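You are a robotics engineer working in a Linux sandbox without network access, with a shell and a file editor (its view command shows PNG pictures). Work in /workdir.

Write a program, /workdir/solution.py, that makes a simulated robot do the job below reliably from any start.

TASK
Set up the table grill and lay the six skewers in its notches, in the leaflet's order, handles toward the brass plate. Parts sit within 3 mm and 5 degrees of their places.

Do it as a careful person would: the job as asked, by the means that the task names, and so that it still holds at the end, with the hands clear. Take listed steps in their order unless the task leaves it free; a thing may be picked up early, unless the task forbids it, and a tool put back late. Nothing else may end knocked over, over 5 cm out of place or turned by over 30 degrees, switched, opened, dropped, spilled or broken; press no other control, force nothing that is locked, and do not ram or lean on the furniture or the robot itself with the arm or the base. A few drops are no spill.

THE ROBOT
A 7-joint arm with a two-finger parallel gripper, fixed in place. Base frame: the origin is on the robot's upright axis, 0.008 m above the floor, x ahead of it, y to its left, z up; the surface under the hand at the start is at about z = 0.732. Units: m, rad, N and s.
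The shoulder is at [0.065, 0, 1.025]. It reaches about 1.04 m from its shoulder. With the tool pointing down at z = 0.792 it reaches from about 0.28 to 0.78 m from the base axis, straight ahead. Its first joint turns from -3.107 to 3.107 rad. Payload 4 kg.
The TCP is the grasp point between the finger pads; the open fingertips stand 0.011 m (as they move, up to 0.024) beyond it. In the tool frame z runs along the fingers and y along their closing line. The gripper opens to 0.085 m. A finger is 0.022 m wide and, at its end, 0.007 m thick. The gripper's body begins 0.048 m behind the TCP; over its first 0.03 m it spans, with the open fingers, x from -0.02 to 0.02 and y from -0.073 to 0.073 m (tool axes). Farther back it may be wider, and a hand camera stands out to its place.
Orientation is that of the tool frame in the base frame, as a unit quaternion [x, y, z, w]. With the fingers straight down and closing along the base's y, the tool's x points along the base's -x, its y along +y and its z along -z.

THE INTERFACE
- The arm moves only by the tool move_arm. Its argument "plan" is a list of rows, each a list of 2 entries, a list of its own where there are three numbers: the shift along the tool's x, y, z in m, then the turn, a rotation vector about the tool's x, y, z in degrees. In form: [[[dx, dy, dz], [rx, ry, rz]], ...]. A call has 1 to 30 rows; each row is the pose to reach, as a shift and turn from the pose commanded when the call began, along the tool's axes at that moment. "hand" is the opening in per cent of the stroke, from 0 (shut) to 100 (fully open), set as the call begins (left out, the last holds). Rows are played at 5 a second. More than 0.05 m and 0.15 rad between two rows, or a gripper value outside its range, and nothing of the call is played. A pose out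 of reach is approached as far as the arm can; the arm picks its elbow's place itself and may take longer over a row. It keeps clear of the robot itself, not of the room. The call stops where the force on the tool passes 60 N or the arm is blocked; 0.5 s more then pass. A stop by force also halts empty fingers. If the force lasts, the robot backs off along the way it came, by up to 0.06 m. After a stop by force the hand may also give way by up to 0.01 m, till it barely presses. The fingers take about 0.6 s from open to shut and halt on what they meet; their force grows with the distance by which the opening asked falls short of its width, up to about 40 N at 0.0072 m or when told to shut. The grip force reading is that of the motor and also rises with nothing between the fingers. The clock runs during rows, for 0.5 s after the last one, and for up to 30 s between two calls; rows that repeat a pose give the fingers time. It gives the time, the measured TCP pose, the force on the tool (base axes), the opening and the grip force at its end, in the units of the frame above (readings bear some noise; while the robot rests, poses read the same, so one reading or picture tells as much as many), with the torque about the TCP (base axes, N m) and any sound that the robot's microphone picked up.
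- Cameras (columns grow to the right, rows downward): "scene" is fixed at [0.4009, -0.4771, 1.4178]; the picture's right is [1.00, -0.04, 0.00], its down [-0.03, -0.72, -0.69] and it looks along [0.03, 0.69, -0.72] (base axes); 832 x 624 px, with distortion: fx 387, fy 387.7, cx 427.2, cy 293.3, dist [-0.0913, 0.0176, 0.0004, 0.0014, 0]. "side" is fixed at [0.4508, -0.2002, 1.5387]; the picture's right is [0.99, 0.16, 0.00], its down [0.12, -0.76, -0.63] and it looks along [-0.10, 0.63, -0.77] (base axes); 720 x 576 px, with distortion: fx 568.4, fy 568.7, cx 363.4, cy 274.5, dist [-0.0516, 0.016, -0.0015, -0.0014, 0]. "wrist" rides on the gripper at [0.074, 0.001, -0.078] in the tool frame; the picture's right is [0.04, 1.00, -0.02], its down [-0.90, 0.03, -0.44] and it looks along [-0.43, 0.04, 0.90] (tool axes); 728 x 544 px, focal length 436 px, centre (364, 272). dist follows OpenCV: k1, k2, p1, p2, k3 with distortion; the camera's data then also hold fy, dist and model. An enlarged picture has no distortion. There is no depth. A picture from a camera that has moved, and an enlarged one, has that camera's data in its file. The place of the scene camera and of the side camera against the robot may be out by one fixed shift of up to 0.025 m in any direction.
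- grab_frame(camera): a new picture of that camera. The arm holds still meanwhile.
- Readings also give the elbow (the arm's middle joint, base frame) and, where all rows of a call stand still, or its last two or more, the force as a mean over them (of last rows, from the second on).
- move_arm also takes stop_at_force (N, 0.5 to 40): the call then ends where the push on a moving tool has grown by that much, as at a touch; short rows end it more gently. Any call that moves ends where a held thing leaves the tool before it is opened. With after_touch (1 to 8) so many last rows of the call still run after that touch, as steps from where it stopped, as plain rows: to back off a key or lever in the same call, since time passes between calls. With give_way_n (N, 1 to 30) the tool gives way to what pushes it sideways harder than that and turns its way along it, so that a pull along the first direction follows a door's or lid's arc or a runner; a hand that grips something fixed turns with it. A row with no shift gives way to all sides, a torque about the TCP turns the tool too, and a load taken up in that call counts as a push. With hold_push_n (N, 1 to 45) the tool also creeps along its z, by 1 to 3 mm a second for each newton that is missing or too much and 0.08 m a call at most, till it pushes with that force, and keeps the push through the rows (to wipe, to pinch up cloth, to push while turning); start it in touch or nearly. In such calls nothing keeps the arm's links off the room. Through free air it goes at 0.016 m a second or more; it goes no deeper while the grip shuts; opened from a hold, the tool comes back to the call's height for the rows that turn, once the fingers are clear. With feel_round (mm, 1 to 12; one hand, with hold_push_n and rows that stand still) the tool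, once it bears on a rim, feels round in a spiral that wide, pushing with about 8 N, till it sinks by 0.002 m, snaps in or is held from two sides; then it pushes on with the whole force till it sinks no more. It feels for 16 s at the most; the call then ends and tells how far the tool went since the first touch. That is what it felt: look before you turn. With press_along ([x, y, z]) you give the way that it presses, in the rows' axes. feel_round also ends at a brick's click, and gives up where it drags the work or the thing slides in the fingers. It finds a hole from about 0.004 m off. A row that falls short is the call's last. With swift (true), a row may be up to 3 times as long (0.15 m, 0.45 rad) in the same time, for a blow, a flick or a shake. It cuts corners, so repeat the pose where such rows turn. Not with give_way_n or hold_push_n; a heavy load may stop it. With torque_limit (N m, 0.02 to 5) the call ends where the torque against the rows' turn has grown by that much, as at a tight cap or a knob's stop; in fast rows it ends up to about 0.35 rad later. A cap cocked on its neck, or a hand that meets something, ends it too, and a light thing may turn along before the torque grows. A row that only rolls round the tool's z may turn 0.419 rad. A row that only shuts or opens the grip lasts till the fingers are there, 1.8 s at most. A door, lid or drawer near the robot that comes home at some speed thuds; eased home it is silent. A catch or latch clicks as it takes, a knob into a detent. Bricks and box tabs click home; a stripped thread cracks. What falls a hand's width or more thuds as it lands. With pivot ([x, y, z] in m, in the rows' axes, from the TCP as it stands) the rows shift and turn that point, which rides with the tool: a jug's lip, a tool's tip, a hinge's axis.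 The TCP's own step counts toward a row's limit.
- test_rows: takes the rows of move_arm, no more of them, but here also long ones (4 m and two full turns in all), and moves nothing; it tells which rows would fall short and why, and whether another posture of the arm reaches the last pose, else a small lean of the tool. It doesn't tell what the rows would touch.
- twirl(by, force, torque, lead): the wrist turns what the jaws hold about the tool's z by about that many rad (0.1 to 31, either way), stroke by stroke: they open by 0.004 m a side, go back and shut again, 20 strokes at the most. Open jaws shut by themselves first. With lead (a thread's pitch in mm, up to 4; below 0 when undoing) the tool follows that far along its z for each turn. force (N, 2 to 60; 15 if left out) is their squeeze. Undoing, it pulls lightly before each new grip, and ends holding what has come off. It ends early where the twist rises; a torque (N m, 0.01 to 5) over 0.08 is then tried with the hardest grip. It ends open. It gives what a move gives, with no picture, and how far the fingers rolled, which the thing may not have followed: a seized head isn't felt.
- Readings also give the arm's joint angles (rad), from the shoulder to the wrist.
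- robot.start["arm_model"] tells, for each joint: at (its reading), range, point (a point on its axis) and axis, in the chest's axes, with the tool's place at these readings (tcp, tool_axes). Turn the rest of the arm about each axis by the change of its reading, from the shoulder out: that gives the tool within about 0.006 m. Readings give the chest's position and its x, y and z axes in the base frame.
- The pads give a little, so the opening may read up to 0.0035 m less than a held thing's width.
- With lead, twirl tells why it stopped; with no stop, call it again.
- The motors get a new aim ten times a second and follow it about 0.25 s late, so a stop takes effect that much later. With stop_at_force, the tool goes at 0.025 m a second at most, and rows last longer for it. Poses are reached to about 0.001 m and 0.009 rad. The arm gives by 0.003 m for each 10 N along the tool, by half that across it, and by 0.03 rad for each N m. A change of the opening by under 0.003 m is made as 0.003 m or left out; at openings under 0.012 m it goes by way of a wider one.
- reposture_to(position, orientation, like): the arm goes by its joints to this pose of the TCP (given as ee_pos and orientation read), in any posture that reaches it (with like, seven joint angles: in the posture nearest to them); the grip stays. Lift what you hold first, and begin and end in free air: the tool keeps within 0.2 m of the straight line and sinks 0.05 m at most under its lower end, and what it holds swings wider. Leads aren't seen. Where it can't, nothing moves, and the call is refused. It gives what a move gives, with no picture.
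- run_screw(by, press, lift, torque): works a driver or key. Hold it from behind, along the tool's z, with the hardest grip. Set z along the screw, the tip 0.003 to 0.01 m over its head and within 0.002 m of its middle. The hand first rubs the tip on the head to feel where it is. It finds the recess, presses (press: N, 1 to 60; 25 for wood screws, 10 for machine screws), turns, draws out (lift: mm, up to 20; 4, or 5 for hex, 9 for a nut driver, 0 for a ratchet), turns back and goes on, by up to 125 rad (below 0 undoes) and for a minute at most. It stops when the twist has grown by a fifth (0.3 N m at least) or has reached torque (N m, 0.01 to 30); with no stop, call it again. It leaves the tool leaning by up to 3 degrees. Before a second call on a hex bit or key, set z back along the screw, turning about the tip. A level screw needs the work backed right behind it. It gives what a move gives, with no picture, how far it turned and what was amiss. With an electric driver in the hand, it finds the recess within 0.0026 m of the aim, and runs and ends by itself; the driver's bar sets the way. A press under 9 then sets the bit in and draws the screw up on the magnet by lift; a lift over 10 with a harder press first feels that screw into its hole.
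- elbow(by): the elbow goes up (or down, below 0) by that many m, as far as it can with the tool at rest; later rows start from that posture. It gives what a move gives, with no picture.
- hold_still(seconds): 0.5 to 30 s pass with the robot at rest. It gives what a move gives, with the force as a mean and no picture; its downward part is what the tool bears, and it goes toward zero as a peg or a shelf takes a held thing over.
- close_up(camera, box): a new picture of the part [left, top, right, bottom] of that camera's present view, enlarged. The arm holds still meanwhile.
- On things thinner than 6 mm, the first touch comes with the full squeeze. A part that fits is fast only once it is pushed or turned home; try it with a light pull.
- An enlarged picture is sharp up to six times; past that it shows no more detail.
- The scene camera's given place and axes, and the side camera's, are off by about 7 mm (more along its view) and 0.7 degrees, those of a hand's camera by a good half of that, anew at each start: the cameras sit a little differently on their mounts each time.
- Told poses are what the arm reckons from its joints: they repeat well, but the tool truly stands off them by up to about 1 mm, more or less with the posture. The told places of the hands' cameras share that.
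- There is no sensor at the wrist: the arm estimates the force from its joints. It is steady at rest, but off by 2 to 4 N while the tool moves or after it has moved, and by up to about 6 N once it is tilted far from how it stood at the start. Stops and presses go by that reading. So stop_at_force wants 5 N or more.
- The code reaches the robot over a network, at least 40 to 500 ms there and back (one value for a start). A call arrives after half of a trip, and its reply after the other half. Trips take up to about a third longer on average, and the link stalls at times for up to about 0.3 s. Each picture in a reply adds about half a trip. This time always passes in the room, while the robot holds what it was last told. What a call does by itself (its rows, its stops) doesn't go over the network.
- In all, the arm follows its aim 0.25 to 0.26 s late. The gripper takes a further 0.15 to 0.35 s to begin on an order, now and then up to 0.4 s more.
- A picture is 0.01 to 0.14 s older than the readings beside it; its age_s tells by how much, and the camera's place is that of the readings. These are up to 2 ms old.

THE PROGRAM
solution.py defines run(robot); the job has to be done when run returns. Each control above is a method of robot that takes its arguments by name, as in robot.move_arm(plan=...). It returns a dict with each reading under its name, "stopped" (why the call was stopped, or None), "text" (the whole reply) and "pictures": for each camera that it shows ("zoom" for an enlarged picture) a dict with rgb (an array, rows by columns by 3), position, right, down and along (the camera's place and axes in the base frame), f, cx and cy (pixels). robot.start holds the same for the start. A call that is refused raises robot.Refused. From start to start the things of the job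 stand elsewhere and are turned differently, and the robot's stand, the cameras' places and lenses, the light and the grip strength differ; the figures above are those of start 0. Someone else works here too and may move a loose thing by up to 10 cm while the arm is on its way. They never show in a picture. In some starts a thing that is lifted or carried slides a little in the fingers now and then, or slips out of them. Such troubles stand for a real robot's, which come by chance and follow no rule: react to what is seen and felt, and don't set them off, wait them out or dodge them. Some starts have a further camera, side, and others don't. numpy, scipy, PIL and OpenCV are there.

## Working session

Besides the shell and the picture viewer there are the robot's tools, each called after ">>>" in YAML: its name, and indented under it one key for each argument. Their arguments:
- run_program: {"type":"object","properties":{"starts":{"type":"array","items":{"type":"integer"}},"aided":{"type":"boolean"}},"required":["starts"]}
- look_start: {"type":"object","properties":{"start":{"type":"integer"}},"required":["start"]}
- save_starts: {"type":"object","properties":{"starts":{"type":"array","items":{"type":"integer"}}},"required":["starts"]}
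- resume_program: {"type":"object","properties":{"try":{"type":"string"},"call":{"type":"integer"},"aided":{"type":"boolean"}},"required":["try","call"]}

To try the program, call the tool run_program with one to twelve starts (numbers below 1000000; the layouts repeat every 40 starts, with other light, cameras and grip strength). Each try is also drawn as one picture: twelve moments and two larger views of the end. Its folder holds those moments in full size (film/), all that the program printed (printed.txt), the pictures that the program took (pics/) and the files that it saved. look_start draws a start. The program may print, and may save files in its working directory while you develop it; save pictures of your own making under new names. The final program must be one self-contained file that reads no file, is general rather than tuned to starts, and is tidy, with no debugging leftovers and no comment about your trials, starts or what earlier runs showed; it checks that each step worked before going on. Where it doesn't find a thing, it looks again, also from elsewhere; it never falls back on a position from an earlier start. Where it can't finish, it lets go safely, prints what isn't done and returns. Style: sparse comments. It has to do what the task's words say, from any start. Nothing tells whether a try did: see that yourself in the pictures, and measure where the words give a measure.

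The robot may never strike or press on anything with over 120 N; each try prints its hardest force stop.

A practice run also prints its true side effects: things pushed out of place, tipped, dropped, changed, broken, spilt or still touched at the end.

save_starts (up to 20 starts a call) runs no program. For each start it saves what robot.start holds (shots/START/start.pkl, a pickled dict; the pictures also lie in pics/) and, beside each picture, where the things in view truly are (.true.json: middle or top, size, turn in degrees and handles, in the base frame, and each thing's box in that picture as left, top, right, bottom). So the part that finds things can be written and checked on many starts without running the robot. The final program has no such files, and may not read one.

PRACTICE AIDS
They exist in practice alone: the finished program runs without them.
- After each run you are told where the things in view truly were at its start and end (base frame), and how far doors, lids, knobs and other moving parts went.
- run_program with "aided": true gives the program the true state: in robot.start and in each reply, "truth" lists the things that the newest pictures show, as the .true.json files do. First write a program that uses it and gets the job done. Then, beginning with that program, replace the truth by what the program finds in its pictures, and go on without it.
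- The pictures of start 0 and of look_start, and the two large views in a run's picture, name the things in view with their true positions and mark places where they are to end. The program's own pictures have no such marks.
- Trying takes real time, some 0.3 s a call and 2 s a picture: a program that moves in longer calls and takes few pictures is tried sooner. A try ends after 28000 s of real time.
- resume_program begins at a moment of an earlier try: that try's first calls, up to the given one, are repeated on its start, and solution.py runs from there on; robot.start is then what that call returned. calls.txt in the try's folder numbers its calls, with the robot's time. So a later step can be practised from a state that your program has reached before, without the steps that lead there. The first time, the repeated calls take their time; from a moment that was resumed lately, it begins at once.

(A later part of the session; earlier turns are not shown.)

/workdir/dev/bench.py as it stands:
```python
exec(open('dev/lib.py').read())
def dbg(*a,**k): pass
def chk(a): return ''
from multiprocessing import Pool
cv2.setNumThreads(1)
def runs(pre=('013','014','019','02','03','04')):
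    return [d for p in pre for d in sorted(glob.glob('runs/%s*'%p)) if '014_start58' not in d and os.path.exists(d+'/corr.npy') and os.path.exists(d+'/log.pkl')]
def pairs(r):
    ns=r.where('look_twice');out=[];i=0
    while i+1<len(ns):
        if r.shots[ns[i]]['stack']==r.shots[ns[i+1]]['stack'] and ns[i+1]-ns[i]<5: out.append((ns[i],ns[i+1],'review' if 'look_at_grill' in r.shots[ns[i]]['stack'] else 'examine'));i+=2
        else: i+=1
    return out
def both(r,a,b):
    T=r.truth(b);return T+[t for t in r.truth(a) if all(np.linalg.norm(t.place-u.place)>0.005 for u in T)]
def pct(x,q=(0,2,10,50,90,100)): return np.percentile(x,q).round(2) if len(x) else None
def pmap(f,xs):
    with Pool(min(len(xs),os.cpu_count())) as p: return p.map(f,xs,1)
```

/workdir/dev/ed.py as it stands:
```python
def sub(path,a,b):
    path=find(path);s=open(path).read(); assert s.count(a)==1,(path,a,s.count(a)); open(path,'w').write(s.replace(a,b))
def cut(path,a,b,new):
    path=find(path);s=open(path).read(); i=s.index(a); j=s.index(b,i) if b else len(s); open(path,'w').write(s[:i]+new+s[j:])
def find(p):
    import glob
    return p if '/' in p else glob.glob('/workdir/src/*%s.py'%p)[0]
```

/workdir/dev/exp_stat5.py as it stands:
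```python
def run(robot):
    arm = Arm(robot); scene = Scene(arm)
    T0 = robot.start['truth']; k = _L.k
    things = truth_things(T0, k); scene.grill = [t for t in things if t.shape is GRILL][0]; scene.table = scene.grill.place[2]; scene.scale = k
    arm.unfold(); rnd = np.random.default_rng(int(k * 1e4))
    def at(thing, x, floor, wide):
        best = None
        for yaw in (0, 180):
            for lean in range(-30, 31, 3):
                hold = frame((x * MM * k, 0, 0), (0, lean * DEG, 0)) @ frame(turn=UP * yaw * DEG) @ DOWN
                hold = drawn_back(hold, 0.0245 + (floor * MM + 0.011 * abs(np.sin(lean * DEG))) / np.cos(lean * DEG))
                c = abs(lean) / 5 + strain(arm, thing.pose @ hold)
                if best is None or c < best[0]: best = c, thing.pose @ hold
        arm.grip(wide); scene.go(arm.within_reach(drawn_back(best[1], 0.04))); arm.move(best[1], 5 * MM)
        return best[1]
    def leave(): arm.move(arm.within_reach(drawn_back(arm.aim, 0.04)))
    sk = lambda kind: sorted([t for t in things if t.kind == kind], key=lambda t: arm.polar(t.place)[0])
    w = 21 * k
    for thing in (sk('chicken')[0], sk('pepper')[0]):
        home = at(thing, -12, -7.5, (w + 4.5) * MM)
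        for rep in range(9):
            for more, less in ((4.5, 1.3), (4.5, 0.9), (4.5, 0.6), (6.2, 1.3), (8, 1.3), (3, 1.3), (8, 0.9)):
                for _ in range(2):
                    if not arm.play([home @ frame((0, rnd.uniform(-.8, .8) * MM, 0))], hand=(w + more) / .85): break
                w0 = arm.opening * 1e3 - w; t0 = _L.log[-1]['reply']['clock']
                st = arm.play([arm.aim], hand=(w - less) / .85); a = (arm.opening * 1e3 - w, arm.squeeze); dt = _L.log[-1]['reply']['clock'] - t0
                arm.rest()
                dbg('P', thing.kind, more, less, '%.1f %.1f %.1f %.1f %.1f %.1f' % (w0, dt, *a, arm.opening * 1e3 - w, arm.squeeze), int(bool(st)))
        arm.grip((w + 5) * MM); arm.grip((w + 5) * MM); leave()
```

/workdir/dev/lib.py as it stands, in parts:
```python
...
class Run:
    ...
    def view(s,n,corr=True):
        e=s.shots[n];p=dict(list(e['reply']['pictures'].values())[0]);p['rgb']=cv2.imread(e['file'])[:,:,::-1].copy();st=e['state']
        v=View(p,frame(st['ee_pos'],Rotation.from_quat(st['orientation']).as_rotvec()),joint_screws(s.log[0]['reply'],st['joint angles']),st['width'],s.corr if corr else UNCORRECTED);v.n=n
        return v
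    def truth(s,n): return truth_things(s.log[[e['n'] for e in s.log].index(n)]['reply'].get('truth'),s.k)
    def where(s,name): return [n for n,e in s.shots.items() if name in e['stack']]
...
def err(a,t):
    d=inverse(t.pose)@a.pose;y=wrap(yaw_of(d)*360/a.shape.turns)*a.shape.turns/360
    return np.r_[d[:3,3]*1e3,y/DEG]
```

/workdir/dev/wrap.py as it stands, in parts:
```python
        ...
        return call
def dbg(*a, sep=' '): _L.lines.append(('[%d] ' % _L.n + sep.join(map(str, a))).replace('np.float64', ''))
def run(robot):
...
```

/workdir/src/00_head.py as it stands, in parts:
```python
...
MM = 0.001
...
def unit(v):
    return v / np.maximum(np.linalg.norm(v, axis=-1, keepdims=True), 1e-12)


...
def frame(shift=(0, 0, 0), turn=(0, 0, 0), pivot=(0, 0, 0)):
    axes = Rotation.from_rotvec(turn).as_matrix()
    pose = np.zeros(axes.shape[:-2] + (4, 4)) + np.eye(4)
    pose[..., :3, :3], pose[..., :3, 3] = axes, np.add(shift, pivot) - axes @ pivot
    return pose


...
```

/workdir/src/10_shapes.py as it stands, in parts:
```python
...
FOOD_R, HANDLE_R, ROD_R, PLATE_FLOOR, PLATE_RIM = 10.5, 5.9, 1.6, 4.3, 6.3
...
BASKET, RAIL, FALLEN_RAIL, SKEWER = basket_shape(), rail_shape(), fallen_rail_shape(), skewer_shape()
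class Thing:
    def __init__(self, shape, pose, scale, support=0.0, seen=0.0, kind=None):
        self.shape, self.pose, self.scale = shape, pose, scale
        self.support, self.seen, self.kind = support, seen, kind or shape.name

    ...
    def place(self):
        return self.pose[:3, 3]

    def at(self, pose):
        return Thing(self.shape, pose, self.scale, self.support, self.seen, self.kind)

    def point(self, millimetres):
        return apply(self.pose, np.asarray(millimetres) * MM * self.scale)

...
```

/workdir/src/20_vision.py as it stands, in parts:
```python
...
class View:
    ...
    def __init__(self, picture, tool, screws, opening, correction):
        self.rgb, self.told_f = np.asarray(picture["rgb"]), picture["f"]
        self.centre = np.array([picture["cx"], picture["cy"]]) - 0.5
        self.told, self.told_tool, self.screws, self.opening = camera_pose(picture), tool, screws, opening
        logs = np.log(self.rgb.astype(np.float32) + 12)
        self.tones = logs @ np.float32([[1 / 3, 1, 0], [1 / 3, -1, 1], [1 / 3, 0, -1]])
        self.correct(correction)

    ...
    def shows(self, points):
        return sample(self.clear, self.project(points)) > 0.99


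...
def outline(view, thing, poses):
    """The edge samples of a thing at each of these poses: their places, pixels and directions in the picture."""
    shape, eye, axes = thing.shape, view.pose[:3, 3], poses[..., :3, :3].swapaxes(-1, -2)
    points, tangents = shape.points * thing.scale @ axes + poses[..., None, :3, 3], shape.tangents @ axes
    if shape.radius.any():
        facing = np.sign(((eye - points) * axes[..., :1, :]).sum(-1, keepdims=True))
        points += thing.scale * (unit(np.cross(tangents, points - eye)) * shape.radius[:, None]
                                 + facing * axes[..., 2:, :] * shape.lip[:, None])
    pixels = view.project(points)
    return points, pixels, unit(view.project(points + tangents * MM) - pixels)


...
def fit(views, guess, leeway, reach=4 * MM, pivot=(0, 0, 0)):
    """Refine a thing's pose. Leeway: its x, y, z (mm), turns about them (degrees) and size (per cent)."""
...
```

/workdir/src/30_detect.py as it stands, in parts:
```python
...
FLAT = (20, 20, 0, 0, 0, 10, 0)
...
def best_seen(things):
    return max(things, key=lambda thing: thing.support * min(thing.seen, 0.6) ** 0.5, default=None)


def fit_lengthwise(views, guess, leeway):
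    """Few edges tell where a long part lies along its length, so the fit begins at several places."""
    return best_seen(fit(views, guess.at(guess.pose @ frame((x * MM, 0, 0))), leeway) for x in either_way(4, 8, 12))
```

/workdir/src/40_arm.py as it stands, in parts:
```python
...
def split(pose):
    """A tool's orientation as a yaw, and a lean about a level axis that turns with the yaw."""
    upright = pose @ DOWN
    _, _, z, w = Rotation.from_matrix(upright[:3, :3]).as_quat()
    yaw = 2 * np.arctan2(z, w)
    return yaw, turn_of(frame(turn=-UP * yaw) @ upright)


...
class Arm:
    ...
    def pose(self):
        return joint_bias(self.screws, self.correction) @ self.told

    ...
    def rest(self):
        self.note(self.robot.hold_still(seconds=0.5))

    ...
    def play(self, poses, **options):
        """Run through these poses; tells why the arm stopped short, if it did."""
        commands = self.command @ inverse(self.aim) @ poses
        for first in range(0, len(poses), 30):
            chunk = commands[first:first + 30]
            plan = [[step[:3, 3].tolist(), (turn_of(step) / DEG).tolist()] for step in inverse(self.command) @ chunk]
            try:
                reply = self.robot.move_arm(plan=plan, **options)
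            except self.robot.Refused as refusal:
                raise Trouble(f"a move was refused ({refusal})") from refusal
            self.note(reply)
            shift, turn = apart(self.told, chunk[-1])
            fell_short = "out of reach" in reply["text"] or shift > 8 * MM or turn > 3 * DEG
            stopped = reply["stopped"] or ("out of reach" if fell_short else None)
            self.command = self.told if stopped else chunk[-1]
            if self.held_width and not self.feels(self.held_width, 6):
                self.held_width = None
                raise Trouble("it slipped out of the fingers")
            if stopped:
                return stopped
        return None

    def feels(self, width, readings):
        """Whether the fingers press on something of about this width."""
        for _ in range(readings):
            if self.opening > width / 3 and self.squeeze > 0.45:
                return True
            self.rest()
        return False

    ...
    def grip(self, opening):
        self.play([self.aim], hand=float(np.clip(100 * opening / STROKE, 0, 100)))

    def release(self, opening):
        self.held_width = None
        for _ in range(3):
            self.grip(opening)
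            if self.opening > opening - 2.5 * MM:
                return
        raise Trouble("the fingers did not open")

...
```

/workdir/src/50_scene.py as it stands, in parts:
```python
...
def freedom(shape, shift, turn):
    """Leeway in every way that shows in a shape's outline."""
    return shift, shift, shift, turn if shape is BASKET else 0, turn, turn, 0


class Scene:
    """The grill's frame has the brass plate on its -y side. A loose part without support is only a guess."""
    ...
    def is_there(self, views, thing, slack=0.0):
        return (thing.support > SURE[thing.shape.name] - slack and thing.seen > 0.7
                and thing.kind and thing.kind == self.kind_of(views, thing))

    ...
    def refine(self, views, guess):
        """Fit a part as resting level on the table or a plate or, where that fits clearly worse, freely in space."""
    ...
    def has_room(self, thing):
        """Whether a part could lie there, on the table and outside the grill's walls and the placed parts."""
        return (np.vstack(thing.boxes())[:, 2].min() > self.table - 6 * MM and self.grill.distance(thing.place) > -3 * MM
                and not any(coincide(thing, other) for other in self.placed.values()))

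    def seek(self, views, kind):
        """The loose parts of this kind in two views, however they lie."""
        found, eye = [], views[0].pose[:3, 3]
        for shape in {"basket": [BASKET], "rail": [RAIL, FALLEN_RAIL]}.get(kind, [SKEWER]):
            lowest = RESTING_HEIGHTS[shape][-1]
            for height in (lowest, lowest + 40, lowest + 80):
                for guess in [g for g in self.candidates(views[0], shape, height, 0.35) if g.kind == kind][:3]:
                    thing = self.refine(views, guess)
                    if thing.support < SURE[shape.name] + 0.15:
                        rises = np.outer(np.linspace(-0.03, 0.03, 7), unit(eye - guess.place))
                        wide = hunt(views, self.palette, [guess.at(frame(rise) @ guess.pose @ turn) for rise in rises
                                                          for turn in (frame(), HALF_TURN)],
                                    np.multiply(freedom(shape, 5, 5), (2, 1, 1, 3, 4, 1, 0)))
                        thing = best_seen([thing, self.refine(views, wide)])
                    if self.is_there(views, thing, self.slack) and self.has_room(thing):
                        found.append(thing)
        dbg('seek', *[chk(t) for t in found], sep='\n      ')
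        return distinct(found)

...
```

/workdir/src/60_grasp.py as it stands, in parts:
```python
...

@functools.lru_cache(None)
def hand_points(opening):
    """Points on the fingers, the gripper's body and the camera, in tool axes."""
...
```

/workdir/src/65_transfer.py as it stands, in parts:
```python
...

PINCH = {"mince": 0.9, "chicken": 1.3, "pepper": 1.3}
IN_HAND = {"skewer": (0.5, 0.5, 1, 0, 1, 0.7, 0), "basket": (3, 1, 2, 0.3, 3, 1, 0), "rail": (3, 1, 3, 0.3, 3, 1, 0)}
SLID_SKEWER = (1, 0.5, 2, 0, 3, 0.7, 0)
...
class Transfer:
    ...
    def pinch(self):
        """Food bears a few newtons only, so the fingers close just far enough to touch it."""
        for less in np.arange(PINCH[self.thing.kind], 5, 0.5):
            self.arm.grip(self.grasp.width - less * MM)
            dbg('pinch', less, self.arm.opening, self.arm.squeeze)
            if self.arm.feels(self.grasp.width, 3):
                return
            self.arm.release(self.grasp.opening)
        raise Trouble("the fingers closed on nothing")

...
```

>>> run_program:
  starts: [42,65,59,60,71,52]
  aided: true

```text
start 42: the program ran to its end; ended at 498 s after 391 calls; force stops 0; side effects: none; picture: runs/022_start42/film.png
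truly, at the start (base frame, m): table grill middle [0.494, 0.422, 0.788], turned -72.0 degrees; charcoal basket middle [0.159, 0.517, 0.77], turned -40.0 degrees; charcoal basket middle [0.49, 0.037, 0.77], turned 22.0 degrees; notched rail middle [0.317, 0.216, 0.758], turned -59.0 degrees; notched rail middle [0.345, 0.296, 0.758], turned -67.0 degrees; mince skewer middle [0.651, 0.196, 0.76], turned -76.0 degrees; chicken skewer middle [0.286, 0.697, 0.76], turned 132.0 degrees; pepper skewer middle [0.336, 0.6, 0.76], turned 115.0 degrees; mince skewer middle [0.646, 0.142, 0.76], turned 115.0 degrees; chicken skewer middle [0.628, 0.237, 0.76], turned -68.0 degrees; pepper skewer middle [0.308, 0.646, 0.76], turned -52.0 degrees
truly, at the end (base frame, m): table grill middle [0.494, 0.422, 0.788], turned -72.0 degrees; charcoal basket middle [0.159, 0.517, 0.77], turned -40.0 degrees; charcoal basket middle [0.49, 0.037, 0.77], turned 22.0 degrees; notched rail middle [0.317, 0.216, 0.758], turned -59.0 degrees; notched rail middle [0.345, 0.296, 0.758], turned -67.0 degrees; mince skewer middle [0.651, 0.196, 0.76], turned -76.0 degrees; chicken skewer middle [0.286, 0.697, 0.76], turned 132.0 degrees; pepper skewer middle [0.334, 0.599, 0.76], turned 115.0 degrees; mince skewer middle [0.646, 0.142, 0.76], turned 115.0 degrees; chicken skewer middle [0.63, 0.237, 0.76], turned -68.0 degrees; pepper skewer middle [0.308, 0.646, 0.76], turned -52.0 degrees; oblong plate middle [0.326, 0.647, 0.748], turned -58.0 degrees; grill leaflet middle [0.636, 0.599, 0.878], turned -58.0 degrees
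real 527 s, cpu 1 s, 391 calls

start 65: the program ran to its end; ended at 480 s after 391 calls; force stops 0; side effects: none; picture: runs/022_start65/film.png
truly, at the start (base frame, m): table grill middle [0.397, 0.486, 0.789], turned -37.0 degrees; charcoal basket middle [0.006, 0.508, 0.771], turned -42.0 degrees; charcoal basket middle [0.49, 0.105, 0.771], turned 131.0 degrees; notched rail middle [0.292, 0.231, 0.76], turned -52.0 degrees; notched rail middle [0.266, 0.401, 0.76], turned 166.0 degrees; mince skewer middle [0.518, 0.316, 0.762], turned -45.0 degrees; chicken skewer middle [0.565, 0.275, 0.762], turned 130.0 degrees; pepper skewer middle [0.187, 0.617, 0.762], turned 148.0 degrees; mince skewer middle [0.122, 0.624, 0.762], turned 148.0 degrees; chicken skewer middle [0.212, 0.575, 0.762], turned 146.0 degrees; pepper skewer middle [0.614, 0.268, 0.762], turned 129.0 degrees; oblong plate middle [0.575, 0.287, 0.751], turned -45.0 degrees
truly, at the end (base frame, m): table grill middle [0.397, 0.486, 0.789], turned -37.0 degrees; charcoal basket middle [0.006, 0.508, 0.771], turned -42.0 degrees; charcoal basket middle [0.49, 0.105, 0.771], turned 131.0 degrees; notched rail middle [0.292, 0.231, 0.76], turned -52.0 degrees; notched rail middle [0.266, 0.401, 0.76], turned 166.0 degrees; mince skewer middle [0.518, 0.316, 0.762], turned -45.0 degrees; chicken skewer middle [0.565, 0.278, 0.762], turned 131.0 degrees; pepper skewer middle [0.187, 0.617, 0.762], turned 148.0 degrees; mince skewer middle [0.122, 0.624, 0.762], turned 148.0 degrees; chicken skewer middle [0.212, 0.575, 0.762], turned 146.0 degrees; pepper skewer middle [0.612, 0.268, 0.762], turned 129.0 degrees; oblong plate middle [0.575, 0.287, 0.751], turned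 -45.0 degrees; crescent pastry middle [0.699, 0.1, 0.763], turned -46.0 degrees; round biscuit middle [0.656, 0.031, 0.763], turned -31.0 degrees; long blue dish middle [0.656, 0.031, 0.752], turned -31.0 degrees; triangle pastry middle [0.616, -0.032, 0.761], turned -19.0 degrees
real 507 s, cpu 1 s, 391 calls

start 59: the program ran to its end; ended at 477 s after 391 calls; force stops 0; side effects: none; picture: runs/022_start59/film.png
truly, at the start (base frame, m): table grill middle [0.367, 0.505, 0.791], turned -3.0 degrees; charcoal basket middle [0.007, 0.544, 0.773], turned -92.0 degrees; charcoal basket middle [0.411, 0.215, 0.773], turned 51.0 degrees; notched rail middle [0.204, 0.319, 0.762], turned -44.0 degrees; notched rail middle [0.25, 0.402, 0.762], turned -36.0 degrees; mince skewer middle [0.186, 0.681, 0.764], turned 168.0 degrees; chicken skewer middle [0.587, 0.317, 0.764], turned -22.0 degrees; pepper skewer middle [0.141, 0.709, 0.764], turned 170.0 degrees; mince skewer middle [0.622, 0.302, 0.764], turned -22.0 degrees; chicken skewer middle [0.543, 0.338, 0.764], turned 161.0 degrees; pepper skewer middle [0.22, 0.673, 0.764], turned 174.0 degrees; oblong plate middle [0.58, 0.333, 0.753], turned -24.0 degrees
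truly, at the end (base frame, m): table grill middle [0.367, 0.505, 0.791], turned -3.0 degrees; charcoal basket middle [0.007, 0.544, 0.773], turned -92.0 degrees; charcoal basket middle [0.411, 0.215, 0.773], turned 51.0 degrees; notched rail middle [0.204, 0.319, 0.762], turned -44.0 degrees; notched rail middle [0.25, 0.402, 0.762], turned -36.0 degrees; mince skewer middle [0.184, 0.681, 0.764], turned 169.0 degrees; chicken skewer middle [0.587, 0.317, 0.764], turned -22.0 degrees; pepper skewer middle [0.141, 0.709, 0.764], turned 170.0 degrees; mince skewer middle [0.622, 0.302, 0.764], turned -22.0 degrees; chicken skewer middle [0.543, 0.338, 0.764], turned 161.0 degrees; pepper skewer middle [0.221, 0.677, 0.764], turned 174.0 degrees; oblong plate middle [0.178, 0.688, 0.753], turned -19.0 degrees; grill leaflet middle [0.497, 0.731, 0.882], turned -40.0 degrees
real 493 s, cpu 1 s, 391 calls

start 60: the program ran to its end; ended at 455 s after 392 calls; force stops 0; side effects: none; picture: runs/022_start60/film.png
truly, at the start (base frame, m): table grill middle [0.5, 0.403, 0.789], turned 132.0 degrees; charcoal basket middle [0.202, 0.511, 0.772], turned -163.0 degrees; charcoal basket middle [0.54, 0.082, 0.772], turned -33.0 degrees; notched rail middle [0.343, 0.304, 0.76], turned -44.0 degrees; notched rail middle [0.443, 0.274, 0.76], turned -52.0 degrees; mince skewer middle [0.668, 0.174, 0.762], turned -30.0 degrees; chicken skewer middle [0.34, 0.629, 0.762], turned 111.0 degrees; pepper skewer middle [0.341, 0.672, 0.762], turned 111.0 degrees; mince skewer middle [0.702, 0.153, 0.762], turned 140.0 degrees; chicken skewer middle [0.637, 0.213, 0.762], turned 145.0 degrees; pepper skewer middle [0.393, 0.594, 0.762], turned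 -51.0 degrees
truly, at the end (base frame, m): table grill middle [0.5, 0.403, 0.789], turned 132.0 degrees; charcoal basket middle [0.202, 0.511, 0.772], turned -163.0 degrees; charcoal basket middle [0.54, 0.082, 0.772], turned -33.0 degrees; notched rail middle [0.343, 0.304, 0.76], turned -44.0 degrees; notched rail middle [0.443, 0.274, 0.76], turned -52.0 degrees; mince skewer middle [0.668, 0.174, 0.762], turned -30.0 degrees; chicken skewer middle [0.34, 0.629, 0.762], turned 111.0 degrees; pepper skewer middle [0.341, 0.672, 0.762], turned 111.0 degrees; mince skewer middle [0.702, 0.153, 0.762], turned 140.0 degrees; chicken skewer middle [0.637, 0.214, 0.762], turned 145.0 degrees; pepper skewer middle [0.392, 0.595, 0.762], turned -51.0 degrees; oblong plate middle [0.357, 0.636, 0.751], turned -66.0 degrees; grill leaflet middle [0.713, 0.552, 0.881], turned -49.0 degrees
real 471 s, cpu 1 s, 392 calls

start 71: the program ran to its end; ended at 461 s after 391 calls; force stops 0; side effects: none; picture: runs/022_start71/film.png
truly, at the start (base frame, m): table grill middle [0.335, 0.591, 0.772], turned -45.0 degrees; charcoal basket middle [-0.029, 0.543, 0.755], turned 169.0 degrees; charcoal basket middle [0.471, 0.222, 0.755], turned 121.0 degrees; notched rail middle [0.143, 0.371, 0.743], turned -26.0 degrees; notched rail middle [0.21, 0.452, 0.743], turned 129.0 degrees; mince skewer middle [0.047, 0.713, 0.745], turned 141.0 degrees; chicken skewer middle [0.104, 0.689, 0.745], turned 130.0 degrees; pepper skewer middle [0.552, 0.426, 0.745], turned 138.0 degrees; mince skewer middle [0.571, 0.365, 0.745], turned 130.0 degrees; chicken skewer middle [0.002, 0.731, 0.745], turned -54.0 degrees; pepper skewer middle [0.518, 0.457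, 0.745], turned -40.0 degrees; oblong plate middle [0.558, 0.418, 0.734], turned -43.0 degrees; triangle pastry middle [0.639, 0.228, 0.745], turned -44.0 degrees; round biscuit middle [0.699, 0.267, 0.746], turned -56.0 degrees; long blue dish middle [0.699, 0.267, 0.735], turned -56.0 degrees
truly, at the end (base frame, m): table grill middle [0.335, 0.591, 0.772], turned -45.0 degrees; charcoal basket middle [-0.029, 0.543, 0.755], turned 169.0 degrees; charcoal basket middle [0.471, 0.222, 0.755], turned 121.0 degrees; notched rail middle [0.143, 0.371, 0.743], turned -26.0 degrees; notched rail middle [0.21, 0.452, 0.743], turned 129.0 degrees; mince skewer middle [0.047, 0.713, 0.745], turned 141.0 degrees; chicken skewer middle [0.104, 0.69, 0.745], turned 130.0 degrees; pepper skewer middle [0.551, 0.425, 0.745], turned 138.0 degrees; mince skewer middle [0.571, 0.365, 0.745], turned 130.0 degrees; chicken skewer middle [0.002, 0.731, 0.745], turned -54.0 degrees; pepper skewer middle [0.518, 0.457, 0.745], turned -40.0 degrees; oblong plate middle [0.558, 0.418, 0.734], turned -43.0 degrees; triangle pastry middle [0.639, 0.228, 0.745], turned -44.0 degrees; round biscuit middle [0.699, 0.267, 0.746], turned -56.0 degrees; long blue dish middle [0.699, 0.267, 0.735], turned -56.0 degrees; crescent pastry middle [0.766, 0.31, 0.746], turned -71.0 degrees
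real 476 s, cpu 1 s, 391 calls

start 52: the program ran to its end; ended at 475 s after 391 calls; force stops 0; side effects: none; picture: runs/022_start52/film.png
truly, at the start (base frame, m): table grill middle [0.394, 0.418, 0.791], turned -44.0 degrees; charcoal basket middle [0.048, 0.514, 0.772], turned -40.0 degrees; charcoal basket middle [0.417, 0.039, 0.772], turned -64.0 degrees; notched rail middle [0.243, 0.312, 0.76], turned -43.0 degrees; notched rail middle [0.289, 0.33, 0.76], turned -47.0 degrees; mince skewer middle [0.531, 0.206, 0.762], turned -51.0 degrees; chicken skewer middle [0.231, 0.623, 0.762], turned -37.0 degrees; pepper skewer middle [0.252, 0.586, 0.762], turned -39.0 degrees; mince skewer middle [0.18, 0.643, 0.762], turned -41.0 degrees; chicken skewer middle [0.567, 0.18, 0.762], turned 126.0 degrees; pepper skewer middle [0.578, 0.133, 0.762], turned -54.0 degrees
truly, at the end (base frame, m): table grill middle [0.394, 0.418, 0.791], turned -44.0 degrees; charcoal basket middle [0.048, 0.514, 0.772], turned -40.0 degrees; charcoal basket middle [0.417, 0.039, 0.772], turned -64.0 degrees; notched rail middle [0.243, 0.312, 0.76], turned -43.0 degrees; notched rail middle [0.289, 0.33, 0.76], turned -47.0 degrees; mince skewer middle [0.531, 0.206, 0.762], turned -51.0 degrees; chicken skewer middle [0.231, 0.623, 0.762], turned -37.0 degrees; pepper skewer middle [0.252, 0.586, 0.762], turned -39.0 degrees; mince skewer middle [0.18, 0.643, 0.762], turned -41.0 degrees; chicken skewer middle [0.566, 0.179, 0.762], turned 126.0 degrees; pepper skewer middle [0.578, 0.133, 0.762], turned -54.0 degrees; oblong plate middle [0.568, 0.178, 0.75], turned -60.0 degrees; crescent pastry middle [0.713, -0.024, 0.761], turned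 -62.0 degrees; round biscuit middle [0.657, -0.076, 0.76], turned -47.0 degrees; long blue dish middle [0.657, -0.076, 0.751], turned -47.0 degrees; triangle pastry middle [0.606, -0.122, 0.76], turned -35.0 degrees
real 509 s, cpu 1 s, 391 calls
```

```bash
cd /workdir && cat > dev/pst.py <<'E'
import glob,sys,numpy as np,collections
D=collections.defaultdict(list)
for d in sorted(glob.glob('runs/%s_*'%sys.argv[1])):
    for l in open(d+'/dbg.txt'):
        t=l.split()
        if len(t)>2 and t[1]=='P': D[(t[3],t[4])].append((d[-2:],t[2],t[0],*map(float,t[5:])))
for k,R in sorted(D.items()):
    bad=[r for r in R if r[6]>6 or r[8]>6 or r[5]>2 or r[7]>2 or r[9]]
    ok=np.array([r[3:] for r in R if r not in bad])
    print(k,len(bad),'/',len(R),'dt',np.percentile(ok[:,1],[10,50,90]),'w',np.percentile(ok[:,4],[0,50,100]),'F',np.percentile(ok[:,5],[0,10,50,90]).round(1))
    for b in bad[:12]: print('     ',*b)
E
python3 dev/pst.py 022
```

```text
('3', '1.3') 1 / 108 dt [1.  1.2 1.3] w [-1.  -0.4  0. ] F [0.9 1.6 2.2 3.7]
      42 pepper [238] 3.1 2.0 -0.4 2.1 -0.4 1.7 1.0
('4.5', '0.6') 0 / 108 dt [1.  1.2 1.3] w [-0.6 -0.1  0.2] F [0.  0.  0.3 0.9]
('4.5', '0.9') 0 / 108 dt [1.  1.2 1.3] w [-0.6 -0.2  0.2] F [0.  0.3 1.  2. ]
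('4.5', '1.3') 21 / 108 dt [1.  1.2 1.3] w [-1.  -0.3  1.1] F [0.8 1.4 2.1 3.1]
      42 chicken [7] 4.1 2.1 -0.4 2.2 -0.4 2.2 1.0
      42 chicken [28] 4.9 1.1 -0.9 8.1 0.1 0.0 0.0
      42 chicken [49] 4.9 1.2 -1.2 21.5 -0.4 1.9 0.0
      42 chicken [70] 4.9 2.0 -1.2 21.3 -0.9 7.9 0.0
      42 chicken [91] 4.9 2.1 0.1 0.1 -0.4 1.0 1.0
      42 chicken [133] 4.9 2.1 -0.4 1.8 -0.4 2.2 1.0
      42 chicken [154] 4.9 2.0 -0.4 1.9 -0.4 1.3 1.0
      42 chicken [175] 4.9 1.0 -0.9 8.8 -0.4 2.2 0.0
      42 pepper [202] 4.9 1.1 -0.9 8.6 -0.4 2.4 0.0
      42 pepper [223] 4.9 2.1 -0.4 1.6 -0.4 2.3 1.0
      42 pepper [244] 4.9 1.0 -0.9 9.0 -0.4 1.8 0.0
      42 pepper [265] 4.9 2.3 -0.4 2.0 -0.4 2.8 1.0
('6.2', '1.3') 21 / 108 dt [1.  1.2 1.3] w [-0.6 -0.3  0. ] F [0.9 1.2 1.8 2.5]
      42 chicken [16] 6.1 1.2 -1.2 21.3 -0.4 2.4 0.0
      42 chicken [37] 6.1 2.2 -0.4 2.5 -0.4 2.7 1.0
      42 chicken [58] 6.1 2.2 2.3 2.0 -0.4 2.4 1.0
      42 chicken [100] 6.1 2.3 2.3 1.9 -0.4 2.0 1.0
      42 chicken [121] 6.1 2.2 6.3 2.0 -0.4 2.4 1.0
      42 chicken [142] 6.1 2.1 8.4 0.3 -0.4 1.8 0.0
      42 chicken [163] 6.1 1.0 -0.9 8.1 -0.4 2.0 0.0
      42 chicken [184] 6.1 2.2 -0.4 3.0 -0.4 2.5 1.0
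      42 pepper [211] 6.1 1.0 -0.9 7.9 8.4 0.0 0.0
      42 pepper [232] 6.1 2.7 -0.9 3.6 -0.4 4.9 1.0
      42 pepper [253] 6.1 1.0 -0.9 8.2 -0.4 1.8 0.0
      42 pepper [274] 6.1 2.1 -0.4 1.1 -0.4 3.3 1.0
('8', '0.9') 0 / 108 dt [1.  1.2 1.3] w [-0.6 -0.2  0.2] F [0.1 0.4 0.9 2. ]
('8', '1.3') 2 / 108 dt [1.  1.2 1.3] w [-0.6 -0.4  0. ] F [0.3 1.  2.1 3.4]
      42 pepper [235] 8.1 2.1 1.1 0.2 -0.9 18.8 1.0
      59 chicken [124] 8.2 1.0 -1.8 27.3 -1.0 1.8 0.0
```

```bash
cd /workdir && cat > /tmp/p2.py <<'E'
import glob,sys,numpy as np,collections,pickle
for d in sorted(glob.glob('runs/022_*')):
    L=pickle.load(open(d+'/log.pkl','rb'));k=[t for t in L[0]['reply']['truth'] if t['name']=='table grill'][0]['size'][0]/.3
    D=collections.defaultdict(list)
    for l in open(d+'/dbg.txt'):
        t=l.split()
        if len(t)>2 and t[1]=='P': D[(t[3],t[4])].append((d[-2:],t[2],t[0],*map(float,t[5:])))
    print(d,'w %.2f'%(21*k))
    for key,R in sorted(D.items()):
        bad=[r for r in R if r[6]>6 or r[8]>6 or r[5]>2 or r[7]>2 or r[9]]
        print('   ',key,'asked %.2f'%(21*k-float(key[1])),len(bad),'/',len(R),collections.Counter(round(r[7]+21*k,1) for r in R).most_common(3),'F',np.median([r[8] for r in R]).round(1))
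E
python3 /tmp/p2.py
```

```text
runs/022_start42 w 20.37
    ('3', '1.3') asked 19.07 1 / 18 [(20.0, 18)] F 2.1
    ('4.5', '0.6') asked 19.77 0 / 18 [(20.5, 18)] F 0.2
    ('4.5', '0.9') asked 19.47 0 / 18 [(20.5, 11), (20.0, 7)] F 1.0
    ('4.5', '1.3') asked 19.07 16 / 18 [(20.0, 13), (20.5, 1), (19.5, 1)] F 2.1
    ('6.2', '1.3') asked 19.07 17 / 18 [(20.0, 17), (28.8, 1)] F 2.3
    ('8', '0.9') asked 19.47 0 / 18 [(20.5, 18)] F 0.7
    ('8', '1.3') asked 19.07 1 / 18 [(20.0, 17), (19.5, 1)] F 2.0
runs/022_start52 w 21.35
    ('3', '1.3') asked 20.05 0 / 18 [(21.3, 18)] F 3.0
    ('4.5', '0.6') asked 20.75 0 / 18 [(21.3, 18)] F 0.2
    ('4.5', '0.9') asked 20.45 0 / 18 [(21.3, 18)] F 0.8
    ('4.5', '1.3') asked 20.05 0 / 18 [(21.3, 18)] F 2.3
    ('6.2', '1.3') asked 20.05 0 / 18 [(21.3, 18)] F 2.0
    ('8', '0.9') asked 20.45 0 / 18 [(21.3, 18)] F 0.9
    ('8', '1.3') asked 20.05 0 / 18 [(21.3, 18)] F 2.9
runs/022_start59 w 20.16
    ('3', '1.3') asked 18.86 0 / 18 [(19.6, 16), (19.2, 2)] F 1.9
    ('4.5', '0.6') asked 19.56 0 / 18 [(19.6, 16), (20.0, 2)] F 0.2
    ('4.5', '0.9') asked 19.26 0 / 18 [(19.6, 16), (20.0, 2)] F 0.8
    ('4.5', '1.3') asked 18.86 0 / 18 [(19.6, 13), (19.2, 3), (20.0, 2)] F 1.9
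    ('6.2', '1.3') asked 18.86 2 / 18 [(19.6, 18)] F 2.0
    ('8', '0.9') asked 19.26 0 / 18 [(19.6, 18)] F 0.7
    ('8', '1.3') asked 18.86 1 / 18 [(19.6, 17), (19.2, 1)] F 0.9
runs/022_start60 w 19.46
    ('3', '1.3') asked 18.16 0 / 18 [(19.2, 18)] F 2.0
    ('4.5', '0.6') asked 18.86 0 / 18 [(19.2, 18)] F 0.5
    ('4.5', '0.9') asked 18.56 0 / 18 [(19.2, 18)] F 2.0
    ('4.5', '1.3') asked 18.16 1 / 18 [(19.2, 18)] F 1.9
    ('6.2', '1.3') asked 18.16 0 / 18 [(19.2, 18)] F 1.5
    ('8', '0.9') asked 18.56 0 / 18 [(19.2, 18)] F 2.0
    ('8', '1.3') asked 18.16 0 / 18 [(19.2, 18)] F 2.0
runs/022_start65 w 19.95
    ('3', '1.3') asked 18.65 0 / 18 [(19.6, 18)] F 3.8
    ('4.5', '0.6') asked 19.35 0 / 18 [(20.1, 18)] F 0.5
    ('4.5', '0.9') asked 19.05 0 / 18 [(20.1, 17), (19.6, 1)] F 1.2
    ('4.5', '1.3') asked 18.65 4 / 18 [(19.6, 18)] F 3.1
    ('6.2', '1.3') asked 18.65 2 / 18 [(19.6, 18)] F 2.5
    ('8', '0.9') asked 19.05 0 / 18 [(20.1, 17), (19.6, 1)] F 1.4
    ('8', '1.3') asked 18.65 0 / 18 [(19.6, 18)] F 3.4
runs/022_start71 w 20.09
    ('3', '1.3') asked 18.79 0 / 18 [(19.6, 18)] F 1.8
    ('4.5', '0.6') asked 19.49 0 / 18 [(19.9, 18)] F 0.4
    ('4.5', '0.9') asked 19.19 0 / 18 [(19.9, 18)] F 0.4
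    ('4.5', '1.3') asked 18.79 0 / 18 [(19.9, 17), (19.6, 1)] F 1.4
    ('6.2', '1.3') asked 18.79 0 / 18 [(19.9, 15), (19.6, 3)] F 1.3
    ('8', '0.9') asked 19.19 0 / 18 [(19.9, 18)] F 0.8
    ('8', '1.3') asked 18.79 0 / 18 [(19.6, 16), (19.9, 2)] F 2.0
```

```bash
cd /workdir && sed -e 's/for rep in range(9)/for rep in range(6)/' -e 's/for more, less in (.*$/for more, less in [(m, l) for l in (1.3, 1.6) for m in (1.9, 2.6, 3.3, 4.5, 8, 10)]:/' dev/exp_stat5.py > dev/exp_stat6.py && cat src/*.py dev/exp_stat6.py dev/wrap.py > solution.py
```

```text
(no output)
```

>>> run_program:
  starts: [42,65,59]
  aided: true

```text
start 42: the program ran to its end; ended at 597 s after 445 calls; force stops 0; side effects: none; picture: runs/023_start42/film.png
truly, at the start (base frame, m): table grill middle [0.494, 0.422, 0.788], turned -72.0 degrees; charcoal basket middle [0.159, 0.517, 0.77], turned -40.0 degrees; charcoal basket middle [0.49, 0.037, 0.77], turned 22.0 degrees; notched rail middle [0.317, 0.216, 0.758], turned -59.0 degrees; notched rail middle [0.345, 0.296, 0.758], turned -67.0 degrees; mince skewer middle [0.651, 0.196, 0.76], turned -76.0 degrees; chicken skewer middle [0.286, 0.697, 0.76], turned 132.0 degrees; pepper skewer middle [0.336, 0.6, 0.76], turned 115.0 degrees; mince skewer middle [0.646, 0.142, 0.76], turned 115.0 degrees; chicken skewer middle [0.628, 0.237, 0.76], turned -68.0 degrees; pepper skewer middle [0.308, 0.646, 0.76], turned -52.0 degrees
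truly, at the end (base frame, m): table grill middle [0.494, 0.422, 0.788], turned -72.0 degrees; charcoal basket middle [0.159, 0.517, 0.77], turned -40.0 degrees; charcoal basket middle [0.49, 0.037, 0.77], turned 22.0 degrees; notched rail middle [0.317, 0.216, 0.758], turned -59.0 degrees; notched rail middle [0.345, 0.296, 0.758], turned -67.0 degrees; mince skewer middle [0.651, 0.196, 0.76], turned -76.0 degrees; chicken skewer middle [0.286, 0.697, 0.76], turned 132.0 degrees; pepper skewer middle [0.335, 0.599, 0.76], turned 115.0 degrees; mince skewer middle [0.646, 0.142, 0.76], turned 115.0 degrees; chicken skewer middle [0.625, 0.236, 0.76], turned -68.0 degrees; pepper skewer middle [0.308, 0.646, 0.76], turned -52.0 degrees; oblong plate middle [0.326, 0.647, 0.748], turned -58.0 degrees; grill leaflet middle [0.636, 0.599, 0.878], turned -58.0 degrees
real 544 s, cpu 1 s, 445 calls

start 65: the program ran to its end; ended at 552 s after 445 calls; force stops 0; side effects: none; picture: runs/023_start65/film.png
truly, at the start (base frame, m): table grill middle [0.397, 0.486, 0.789], turned -37.0 degrees; charcoal basket middle [0.006, 0.508, 0.771], turned -42.0 degrees; charcoal basket middle [0.49, 0.105, 0.771], turned 131.0 degrees; notched rail middle [0.292, 0.231, 0.76], turned -52.0 degrees; notched rail middle [0.266, 0.401, 0.76], turned 166.0 degrees; mince skewer middle [0.518, 0.316, 0.762], turned -45.0 degrees; chicken skewer middle [0.565, 0.275, 0.762], turned 130.0 degrees; pepper skewer middle [0.187, 0.617, 0.762], turned 148.0 degrees; mince skewer middle [0.122, 0.624, 0.762], turned 148.0 degrees; chicken skewer middle [0.212, 0.575, 0.762], turned 146.0 degrees; pepper skewer middle [0.614, 0.268, 0.762], turned 129.0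 degrees; oblong plate middle [0.575, 0.287, 0.751], turned -45.0 degrees
truly, at the end (base frame, m): table grill middle [0.397, 0.486, 0.789], turned -37.0 degrees; charcoal basket middle [0.006, 0.508, 0.771], turned -42.0 degrees; charcoal basket middle [0.49, 0.105, 0.771], turned 131.0 degrees; notched rail middle [0.292, 0.231, 0.76], turned -52.0 degrees; notched rail middle [0.266, 0.401, 0.76], turned 166.0 degrees; mince skewer middle [0.518, 0.316, 0.762], turned -45.0 degrees; chicken skewer middle [0.564, 0.274, 0.762], turned 130.0 degrees; pepper skewer middle [0.187, 0.617, 0.762], turned 148.0 degrees; mince skewer middle [0.122, 0.624, 0.762], turned 148.0 degrees; chicken skewer middle [0.212, 0.575, 0.762], turned 146.0 degrees; pepper skewer middle [0.613, 0.269, 0.762], turned 129.0 degrees; oblong plate middle [0.575, 0.287, 0.751], turned -45.0 degrees; crescent pastry middle [0.699, 0.1, 0.763], turned -46.0 degrees; round biscuit middle [0.656, 0.031, 0.763], turned -31.0 degrees; long blue dish middle [0.656, 0.031, 0.752], turned -31.0 degrees; triangle pastry middle [0.616, -0.032, 0.761], turned -19.0 degrees
real 507 s, cpu 1 s, 445 calls

start 59: the program ran to its end; ended at 554 s after 445 calls; force stops 0; side effects: none; picture: runs/023_start59/film.png
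truly, at the start (base frame, m): table grill middle [0.367, 0.505, 0.791], turned -3.0 degrees; charcoal basket middle [0.007, 0.544, 0.773], turned -92.0 degrees; charcoal basket middle [0.411, 0.215, 0.773], turned 51.0 degrees; notched rail middle [0.204, 0.319, 0.762], turned -44.0 degrees; notched rail middle [0.25, 0.402, 0.762], turned -36.0 degrees; mince skewer middle [0.186, 0.681, 0.764], turned 168.0 degrees; chicken skewer middle [0.587, 0.317, 0.764], turned -22.0 degrees; pepper skewer middle [0.141, 0.709, 0.764], turned 170.0 degrees; mince skewer middle [0.622, 0.302, 0.764], turned -22.0 degrees; chicken skewer middle [0.543, 0.338, 0.764], turned 161.0 degrees; pepper skewer middle [0.22, 0.673, 0.764], turned 174.0 degrees; oblong plate middle [0.58, 0.333, 0.753], turned -24.0 degrees
truly, at the end (base frame, m): table grill middle [0.367, 0.505, 0.791], turned -3.0 degrees; charcoal basket middle [0.007, 0.544, 0.773], turned -92.0 degrees; charcoal basket middle [0.411, 0.215, 0.773], turned 51.0 degrees; notched rail middle [0.204, 0.319, 0.762], turned -44.0 degrees; notched rail middle [0.25, 0.402, 0.762], turned -36.0 degrees; mince skewer middle [0.183, 0.681, 0.764], turned 168.0 degrees; chicken skewer middle [0.587, 0.317, 0.764], turned -22.0 degrees; pepper skewer middle [0.141, 0.709, 0.764], turned 170.0 degrees; mince skewer middle [0.622, 0.302, 0.764], turned -22.0 degrees; chicken skewer middle [0.543, 0.337, 0.764], turned 161.0 degrees; pepper skewer middle [0.22, 0.67, 0.764], turned 174.0 degrees; oblong plate middle [0.178, 0.688, 0.753], turned -19.0 degrees; grill leaflet middle [0.497, 0.731, 0.882], turned -40.0 degrees
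real 507 s, cpu 1 s, 445 calls
```

```bash
cd /workdir && sed 's/022_/023_/' /tmp/p2.py | python3
```

```text
runs/023_start42 w 20.37
    ('1.9', '1.3') asked 19.07 2 / 12 [(20.0, 12)] F 2.3
    ('1.9', '1.6') asked 18.77 12 / 12 [(19.5, 6), (20.0, 4), (19.2, 1)] F 6.6
    ('10', '1.3') asked 19.07 0 / 12 [(20.0, 12)] F 2.2
    ('10', '1.6') asked 18.77 6 / 12 [(20.0, 11), (28.8, 1)] F 3.0
    ('2.6', '1.3') asked 19.07 0 / 12 [(20.0, 12)] F 2.2
    ('2.6', '1.6') asked 18.77 6 / 12 [(20.0, 9), (19.2, 3)] F 2.9
    ('3.3', '1.3') asked 19.07 0 / 12 [(20.0, 12)] F 2.2
    ('3.3', '1.6') asked 18.77 7 / 12 [(20.0, 12)] F 2.8
    ('4.5', '1.3') asked 19.07 0 / 12 [(20.0, 12)] F 2.2
    ('4.5', '1.6') asked 18.77 6 / 12 [(20.0, 8), (19.2, 1), (27.2, 1)] F 2.6
    ('8', '1.3') asked 19.07 0 / 12 [(20.0, 12)] F 2.2
    ('8', '1.6') asked 18.77 6 / 12 [(20.0, 7), (19.2, 2), (19.5, 2)] F 3.0
runs/023_start59 w 20.16
    ('1.9', '1.3') asked 18.86 0 / 12 [(20.0, 12)] F 3.0
    ('1.9', '1.6') asked 18.56 0 / 12 [(20.0, 12)] F 2.7
    ('10', '1.3') asked 18.86 0 / 12 [(20.0, 12)] F 3.0
    ('10', '1.6') asked 18.56 0 / 12 [(20.0, 12)] F 2.8
    ('2.6', '1.3') asked 18.86 0 / 12 [(20.0, 12)] F 2.8
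    ('2.6', '1.6') asked 18.56 0 / 12 [(20.0, 12)] F 2.8
    ('3.3', '1.3') asked 18.86 0 / 12 [(20.0, 12)] F 3.0
    ('3.3', '1.6') asked 18.56 0 / 12 [(20.0, 12)] F 2.8
    ('4.5', '1.3') asked 18.86 0 / 12 [(20.0, 12)] F 2.9
    ('4.5', '1.6') asked 18.56 0 / 12 [(20.0, 12)] F 2.8
    ('8', '1.3') asked 18.86 0 / 12 [(20.0, 12)] F 3.0
    ('8', '1.6') asked 18.56 0 / 12 [(20.0, 12)] F 2.8
runs/023_start65 w 19.95
    ('1.9', '1.3') asked 18.65 2 / 12 [(19.6, 12)] F 3.6
    ('1.9', '1.6') asked 18.35 10 / 12 [(19.6, 9), (19.1, 3)] F 3.7
    ('10', '1.3') asked 18.65 0 / 12 [(19.6, 12)] F 3.4
    ('10', '1.6') asked 18.35 4 / 12 [(19.6, 9), (19.1, 3)] F 4.0
    ('2.6', '1.3') asked 18.65 0 / 12 [(19.6, 12)] F 3.3
    ('2.6', '1.6') asked 18.35 6 / 12 [(19.6, 7), (19.1, 5)] F 4.1
    ('3.3', '1.3') asked 18.65 0 / 12 [(19.6, 12)] F 3.8
    ('3.3', '1.6') asked 18.35 2 / 12 [(19.6, 10), (19.1, 2)] F 3.8
    ('4.5', '1.3') asked 18.65 0 / 12 [(19.6, 10), (19.1, 2)] F 3.8
    ('4.5', '1.6') asked 18.35 3 / 12 [(19.6, 10), (19.1, 2)] F 4.0
    ('8', '1.3') asked 18.65 0 / 12 [(19.6, 11), (19.1, 1)] F 3.5
    ('8', '1.6') asked 18.35 2 / 12 [(19.6, 10), (19.1, 2)] F 4.2
```

```bash
cd /workdir
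cat > /tmp/e2.py <<'E'
exec(open('dev/ed.py').read())
sub('shapes','''    def __init__(self, shape, pose, scale, support=0.0, seen=0.0, kind=None):
        self.shape, self.pose, self.scale = shape, pose, scale
''','''    def __init__(self, shape, pose, scale, support=0.0, seen=0.0, kind=None, girth=FOOD_R):
        self.shape, self.pose, self.scale, self.girth = shape, pose, scale, girth
''')
sub('shapes','''    def at(self, pose):
        return Thing(self.shape, pose, self.scale, self.support, self.seen, self.kind)
''','''    def at(self, pose, girth=None):
        return Thing(self.shape, pose, self.scale, self.support, self.seen, self.kind, girth or self.girth)
''')
sub('vision','''        points += thing.scale * (unit(np.cross(tangents, points - eye)) * shape.radius[:, None]
''','''        radius = shape.radius.clip(-thing.girth * MM, thing.girth * MM)
        points += thing.scale * (unit(np.cross(tangents, points - eye)) * radius[:, None]
''')
sub('detect','''    return best_seen(fit(views, guess.at(guess.pose @ frame((x * MM, 0, 0))), leeway) for x in either_way(4, 8, 12))
''','''    girths = FOOD_R * np.array([1, 0.92, 0.84] if guess.kind == "mince" else [1])
    return best_seen(fit(views, guess.at(guess.pose @ frame((x * MM, 0, 0)), girth), leeway)
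                     for x in either_way(4, 8, 12) for girth in girths)
''')
sub('scene','''                    if self.is_there(views, thing, self.slack) and self.has_room(thing):
''','''                    in_both = all(view.shows(thing.place[None]).all() for view in views)
                    if in_both and self.is_there(views, thing, self.slack) and self.has_room(thing):
''')
sub('transfer','''PINCH = {"mince": 0.9, "chicken": 1.3, "pepper": 1.3}
''','')
cut('transfer','''        for less in np.arange(PINCH''','''            self.arm.release(self.grasp.opening)
        raise''','''        for less in np.arange(0.9, 5, 0.3):
            self.arm.grip(self.grasp.width - less * MM)
            squeeze = self.arm.steady_squeeze()
            dbg('pinch', less, self.arm.opening, squeeze)
            if squeeze > 0.55:
                return
''')
sub('arm','''    def feels(self, width, readings):
        """Whether the fingers press on something of about this width."""
        for _ in range(readings):
            if self.opening > width / 3 and self.squeeze > 0.45:
''','''    def steady_squeeze(self):
        readings = []
        for _ in range(4):
            self.rest()
            readings.append(self.squeeze)
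        return np.mean(readings[1:])

    def feels(self, width):
        """Whether the fingers press on something of about this width."""
        for _ in range(8):
            if self.opening > width / 3 and self.squeeze > 0.45:
''')
sub('arm','self.feels(self.held_width, 6)','self.feels(self.held_width)')
sub('grasp','''@functools.lru_cache(None)
def hand_points''','''def varied(grip, count):
    """The same grip with other first choices, for a part that keeps resisting."""
    return grip._replace(floors=list(np.roll(grip.floors, count)), spots=np.roll(grip.spots, -(count // 2)))


@functools.lru_cache(None)
def hand_points''')
E
python3 /tmp/e2.py; grep -n "grip is\|grip ==" src/*.py; cat > /tmp/m3.py <<'E'
exec(open('dev/bench.py').read())
r=Run('runs/021_start65')
class A: pass
sc=Scene(A());sc.table=r.z+.0006;sc.scale=r.k
for a,b,w in pairs(r):
    if w=='examine' and 370<a<600:
        V=[r.view(a),r.view(b)];T=[t for t in both(r,a,b) if t.kind=='mince' and t.place[2]<r.z+.04]
        if T: f=sc.refine(V,T[0]);print(a,round(f.support,2),f.girth,err(f,T[0]).round(1))
for n in r.where('still_there'):
    if 380<n<600:
        T=[t for t in r.truth(n) if t.kind=='mince' and t.place[2]<r.z+.04]
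        if T: print(n,[round(fit([r.view(n)],T[0].at(T[0].pose,g),(1,1,0,0,0,.5,0),3*MM).support,2) for g in FOOD_R*np.array([1,.92,.84])])
E
python3 /tmp/m3.py | sed 's/np.float64//g'
```

```text
src/60_grasp.py:52:            yield Grasp(cost + narrowed, rolled @ hold, rolled @ hold if grip is CORNER_GRIP else hold,
src/60_grasp.py:77:        cost = np.linalg.norm(tilt) * (0.4 if grasp.grip is CORNER_GRIP else 3)
src/65_transfer.py:92:        if self.grasp.grip is GRIPS[RAIL]:
src/65_transfer.py:115:        if self.grasp.grip is GRIPS[RAIL]:
377 0.77 10.5 [-0.9 -0.4 -0.3  0.1]
407 0.68 8.82 [-0.6 -0.8 -0.3 -0.7]
426 0.71 9.66 [-1.2 -0.3 -4.4 -0.2]
448 0.6 8.82 [-1.1 -0.6 -0.3 -0.6]
468 0.65 8.82 [-2.5 -2.2 -4.4 -1. ]
499 0.66 8.82 [ 0.1 -1.1 -0.3 -0.5]
518 0.84 9.66 [ 2.6 -0.3 -4.4 -0.5]
537 0.69 10.5 [ 2.7 -1.4 -0.3  0. ]
543 0.61 8.82 [-0.3 -1.  -0.3 -0.2]
563 0.6 8.82 [-0.4 -1.2 -0.3  0.1]
593 0.68 8.82 [-0.5 -1.  -0.3 -0.9]
384 [(0.76), (0.69), (0.65)]
387 [(0.75), (0.66), (0.69)]
414 [(0.0), (0.0), (0.0)]
433 [(0.45), (0.51), (0.57)]
436 [(0.56), (0.67), (0.67)]
455 [(0.47), (0.53), (0.57)]
475 [(0.48), (0.51), (0.57)]
478 [(0.56), (0.64), (0.61)]
506 [(0.0), (0.0), (0.0)]
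525 [(0.0), (0.0), (0.0)]
550 [(0.47), (0.51), (0.54)]
570 [(0.49), (0.49), (0.54)]
573 [(0.51), (0.59), (0.59)]
```

```bash
cd /workdir && cat > /tmp/m4.py <<'E'
exec(open('dev/bench.py').read())
def one(d):
    r=Run(d);out=[]
    for a,b,w in pairs(r):
        if w!='examine': continue
        V=[r.view(a),r.view(b)];mid=(V[0].pose[:3,3]+V[1].pose[:3,3])/2
        T=[t for t in both(r,a,b) if t.shape is SKEWER and t.place[2]<r.z+.018 and np.linalg.norm((t.point((-25,0,0))-mid)[:2])<0.05]
        for t in T[:1]:
            S=[]
            for h in (14.8,10.5):
                p=t.pose.copy();p[2,3]=r.z+h*MM*r.k;S.append(fit(V,t.at(p),FLAT).support)
            f=fit(V,t,freedom(SKEWER,5,3))
            out.append([(t.place[2]-r.z)/MM/r.k,S[0]-S[1],(f.place[2]-r.z)/MM/r.k])
    return out
R=np.array(sum(pmap(one,[d for d in runs(('019','020','021')) if '60' not in d]),[]))
for m in (R[:,0]>13,R[:,0]<=13): print(m.sum(),pct(R[m,1]),pct(R[m,2]))
E
python3 /tmp/m4.py
```

```text
168 [-0.09 -0.05  0.01  0.12  0.19  0.24] [ 8.3   9.94 12.48 15.25 16.75 21.36]
0 None None
```

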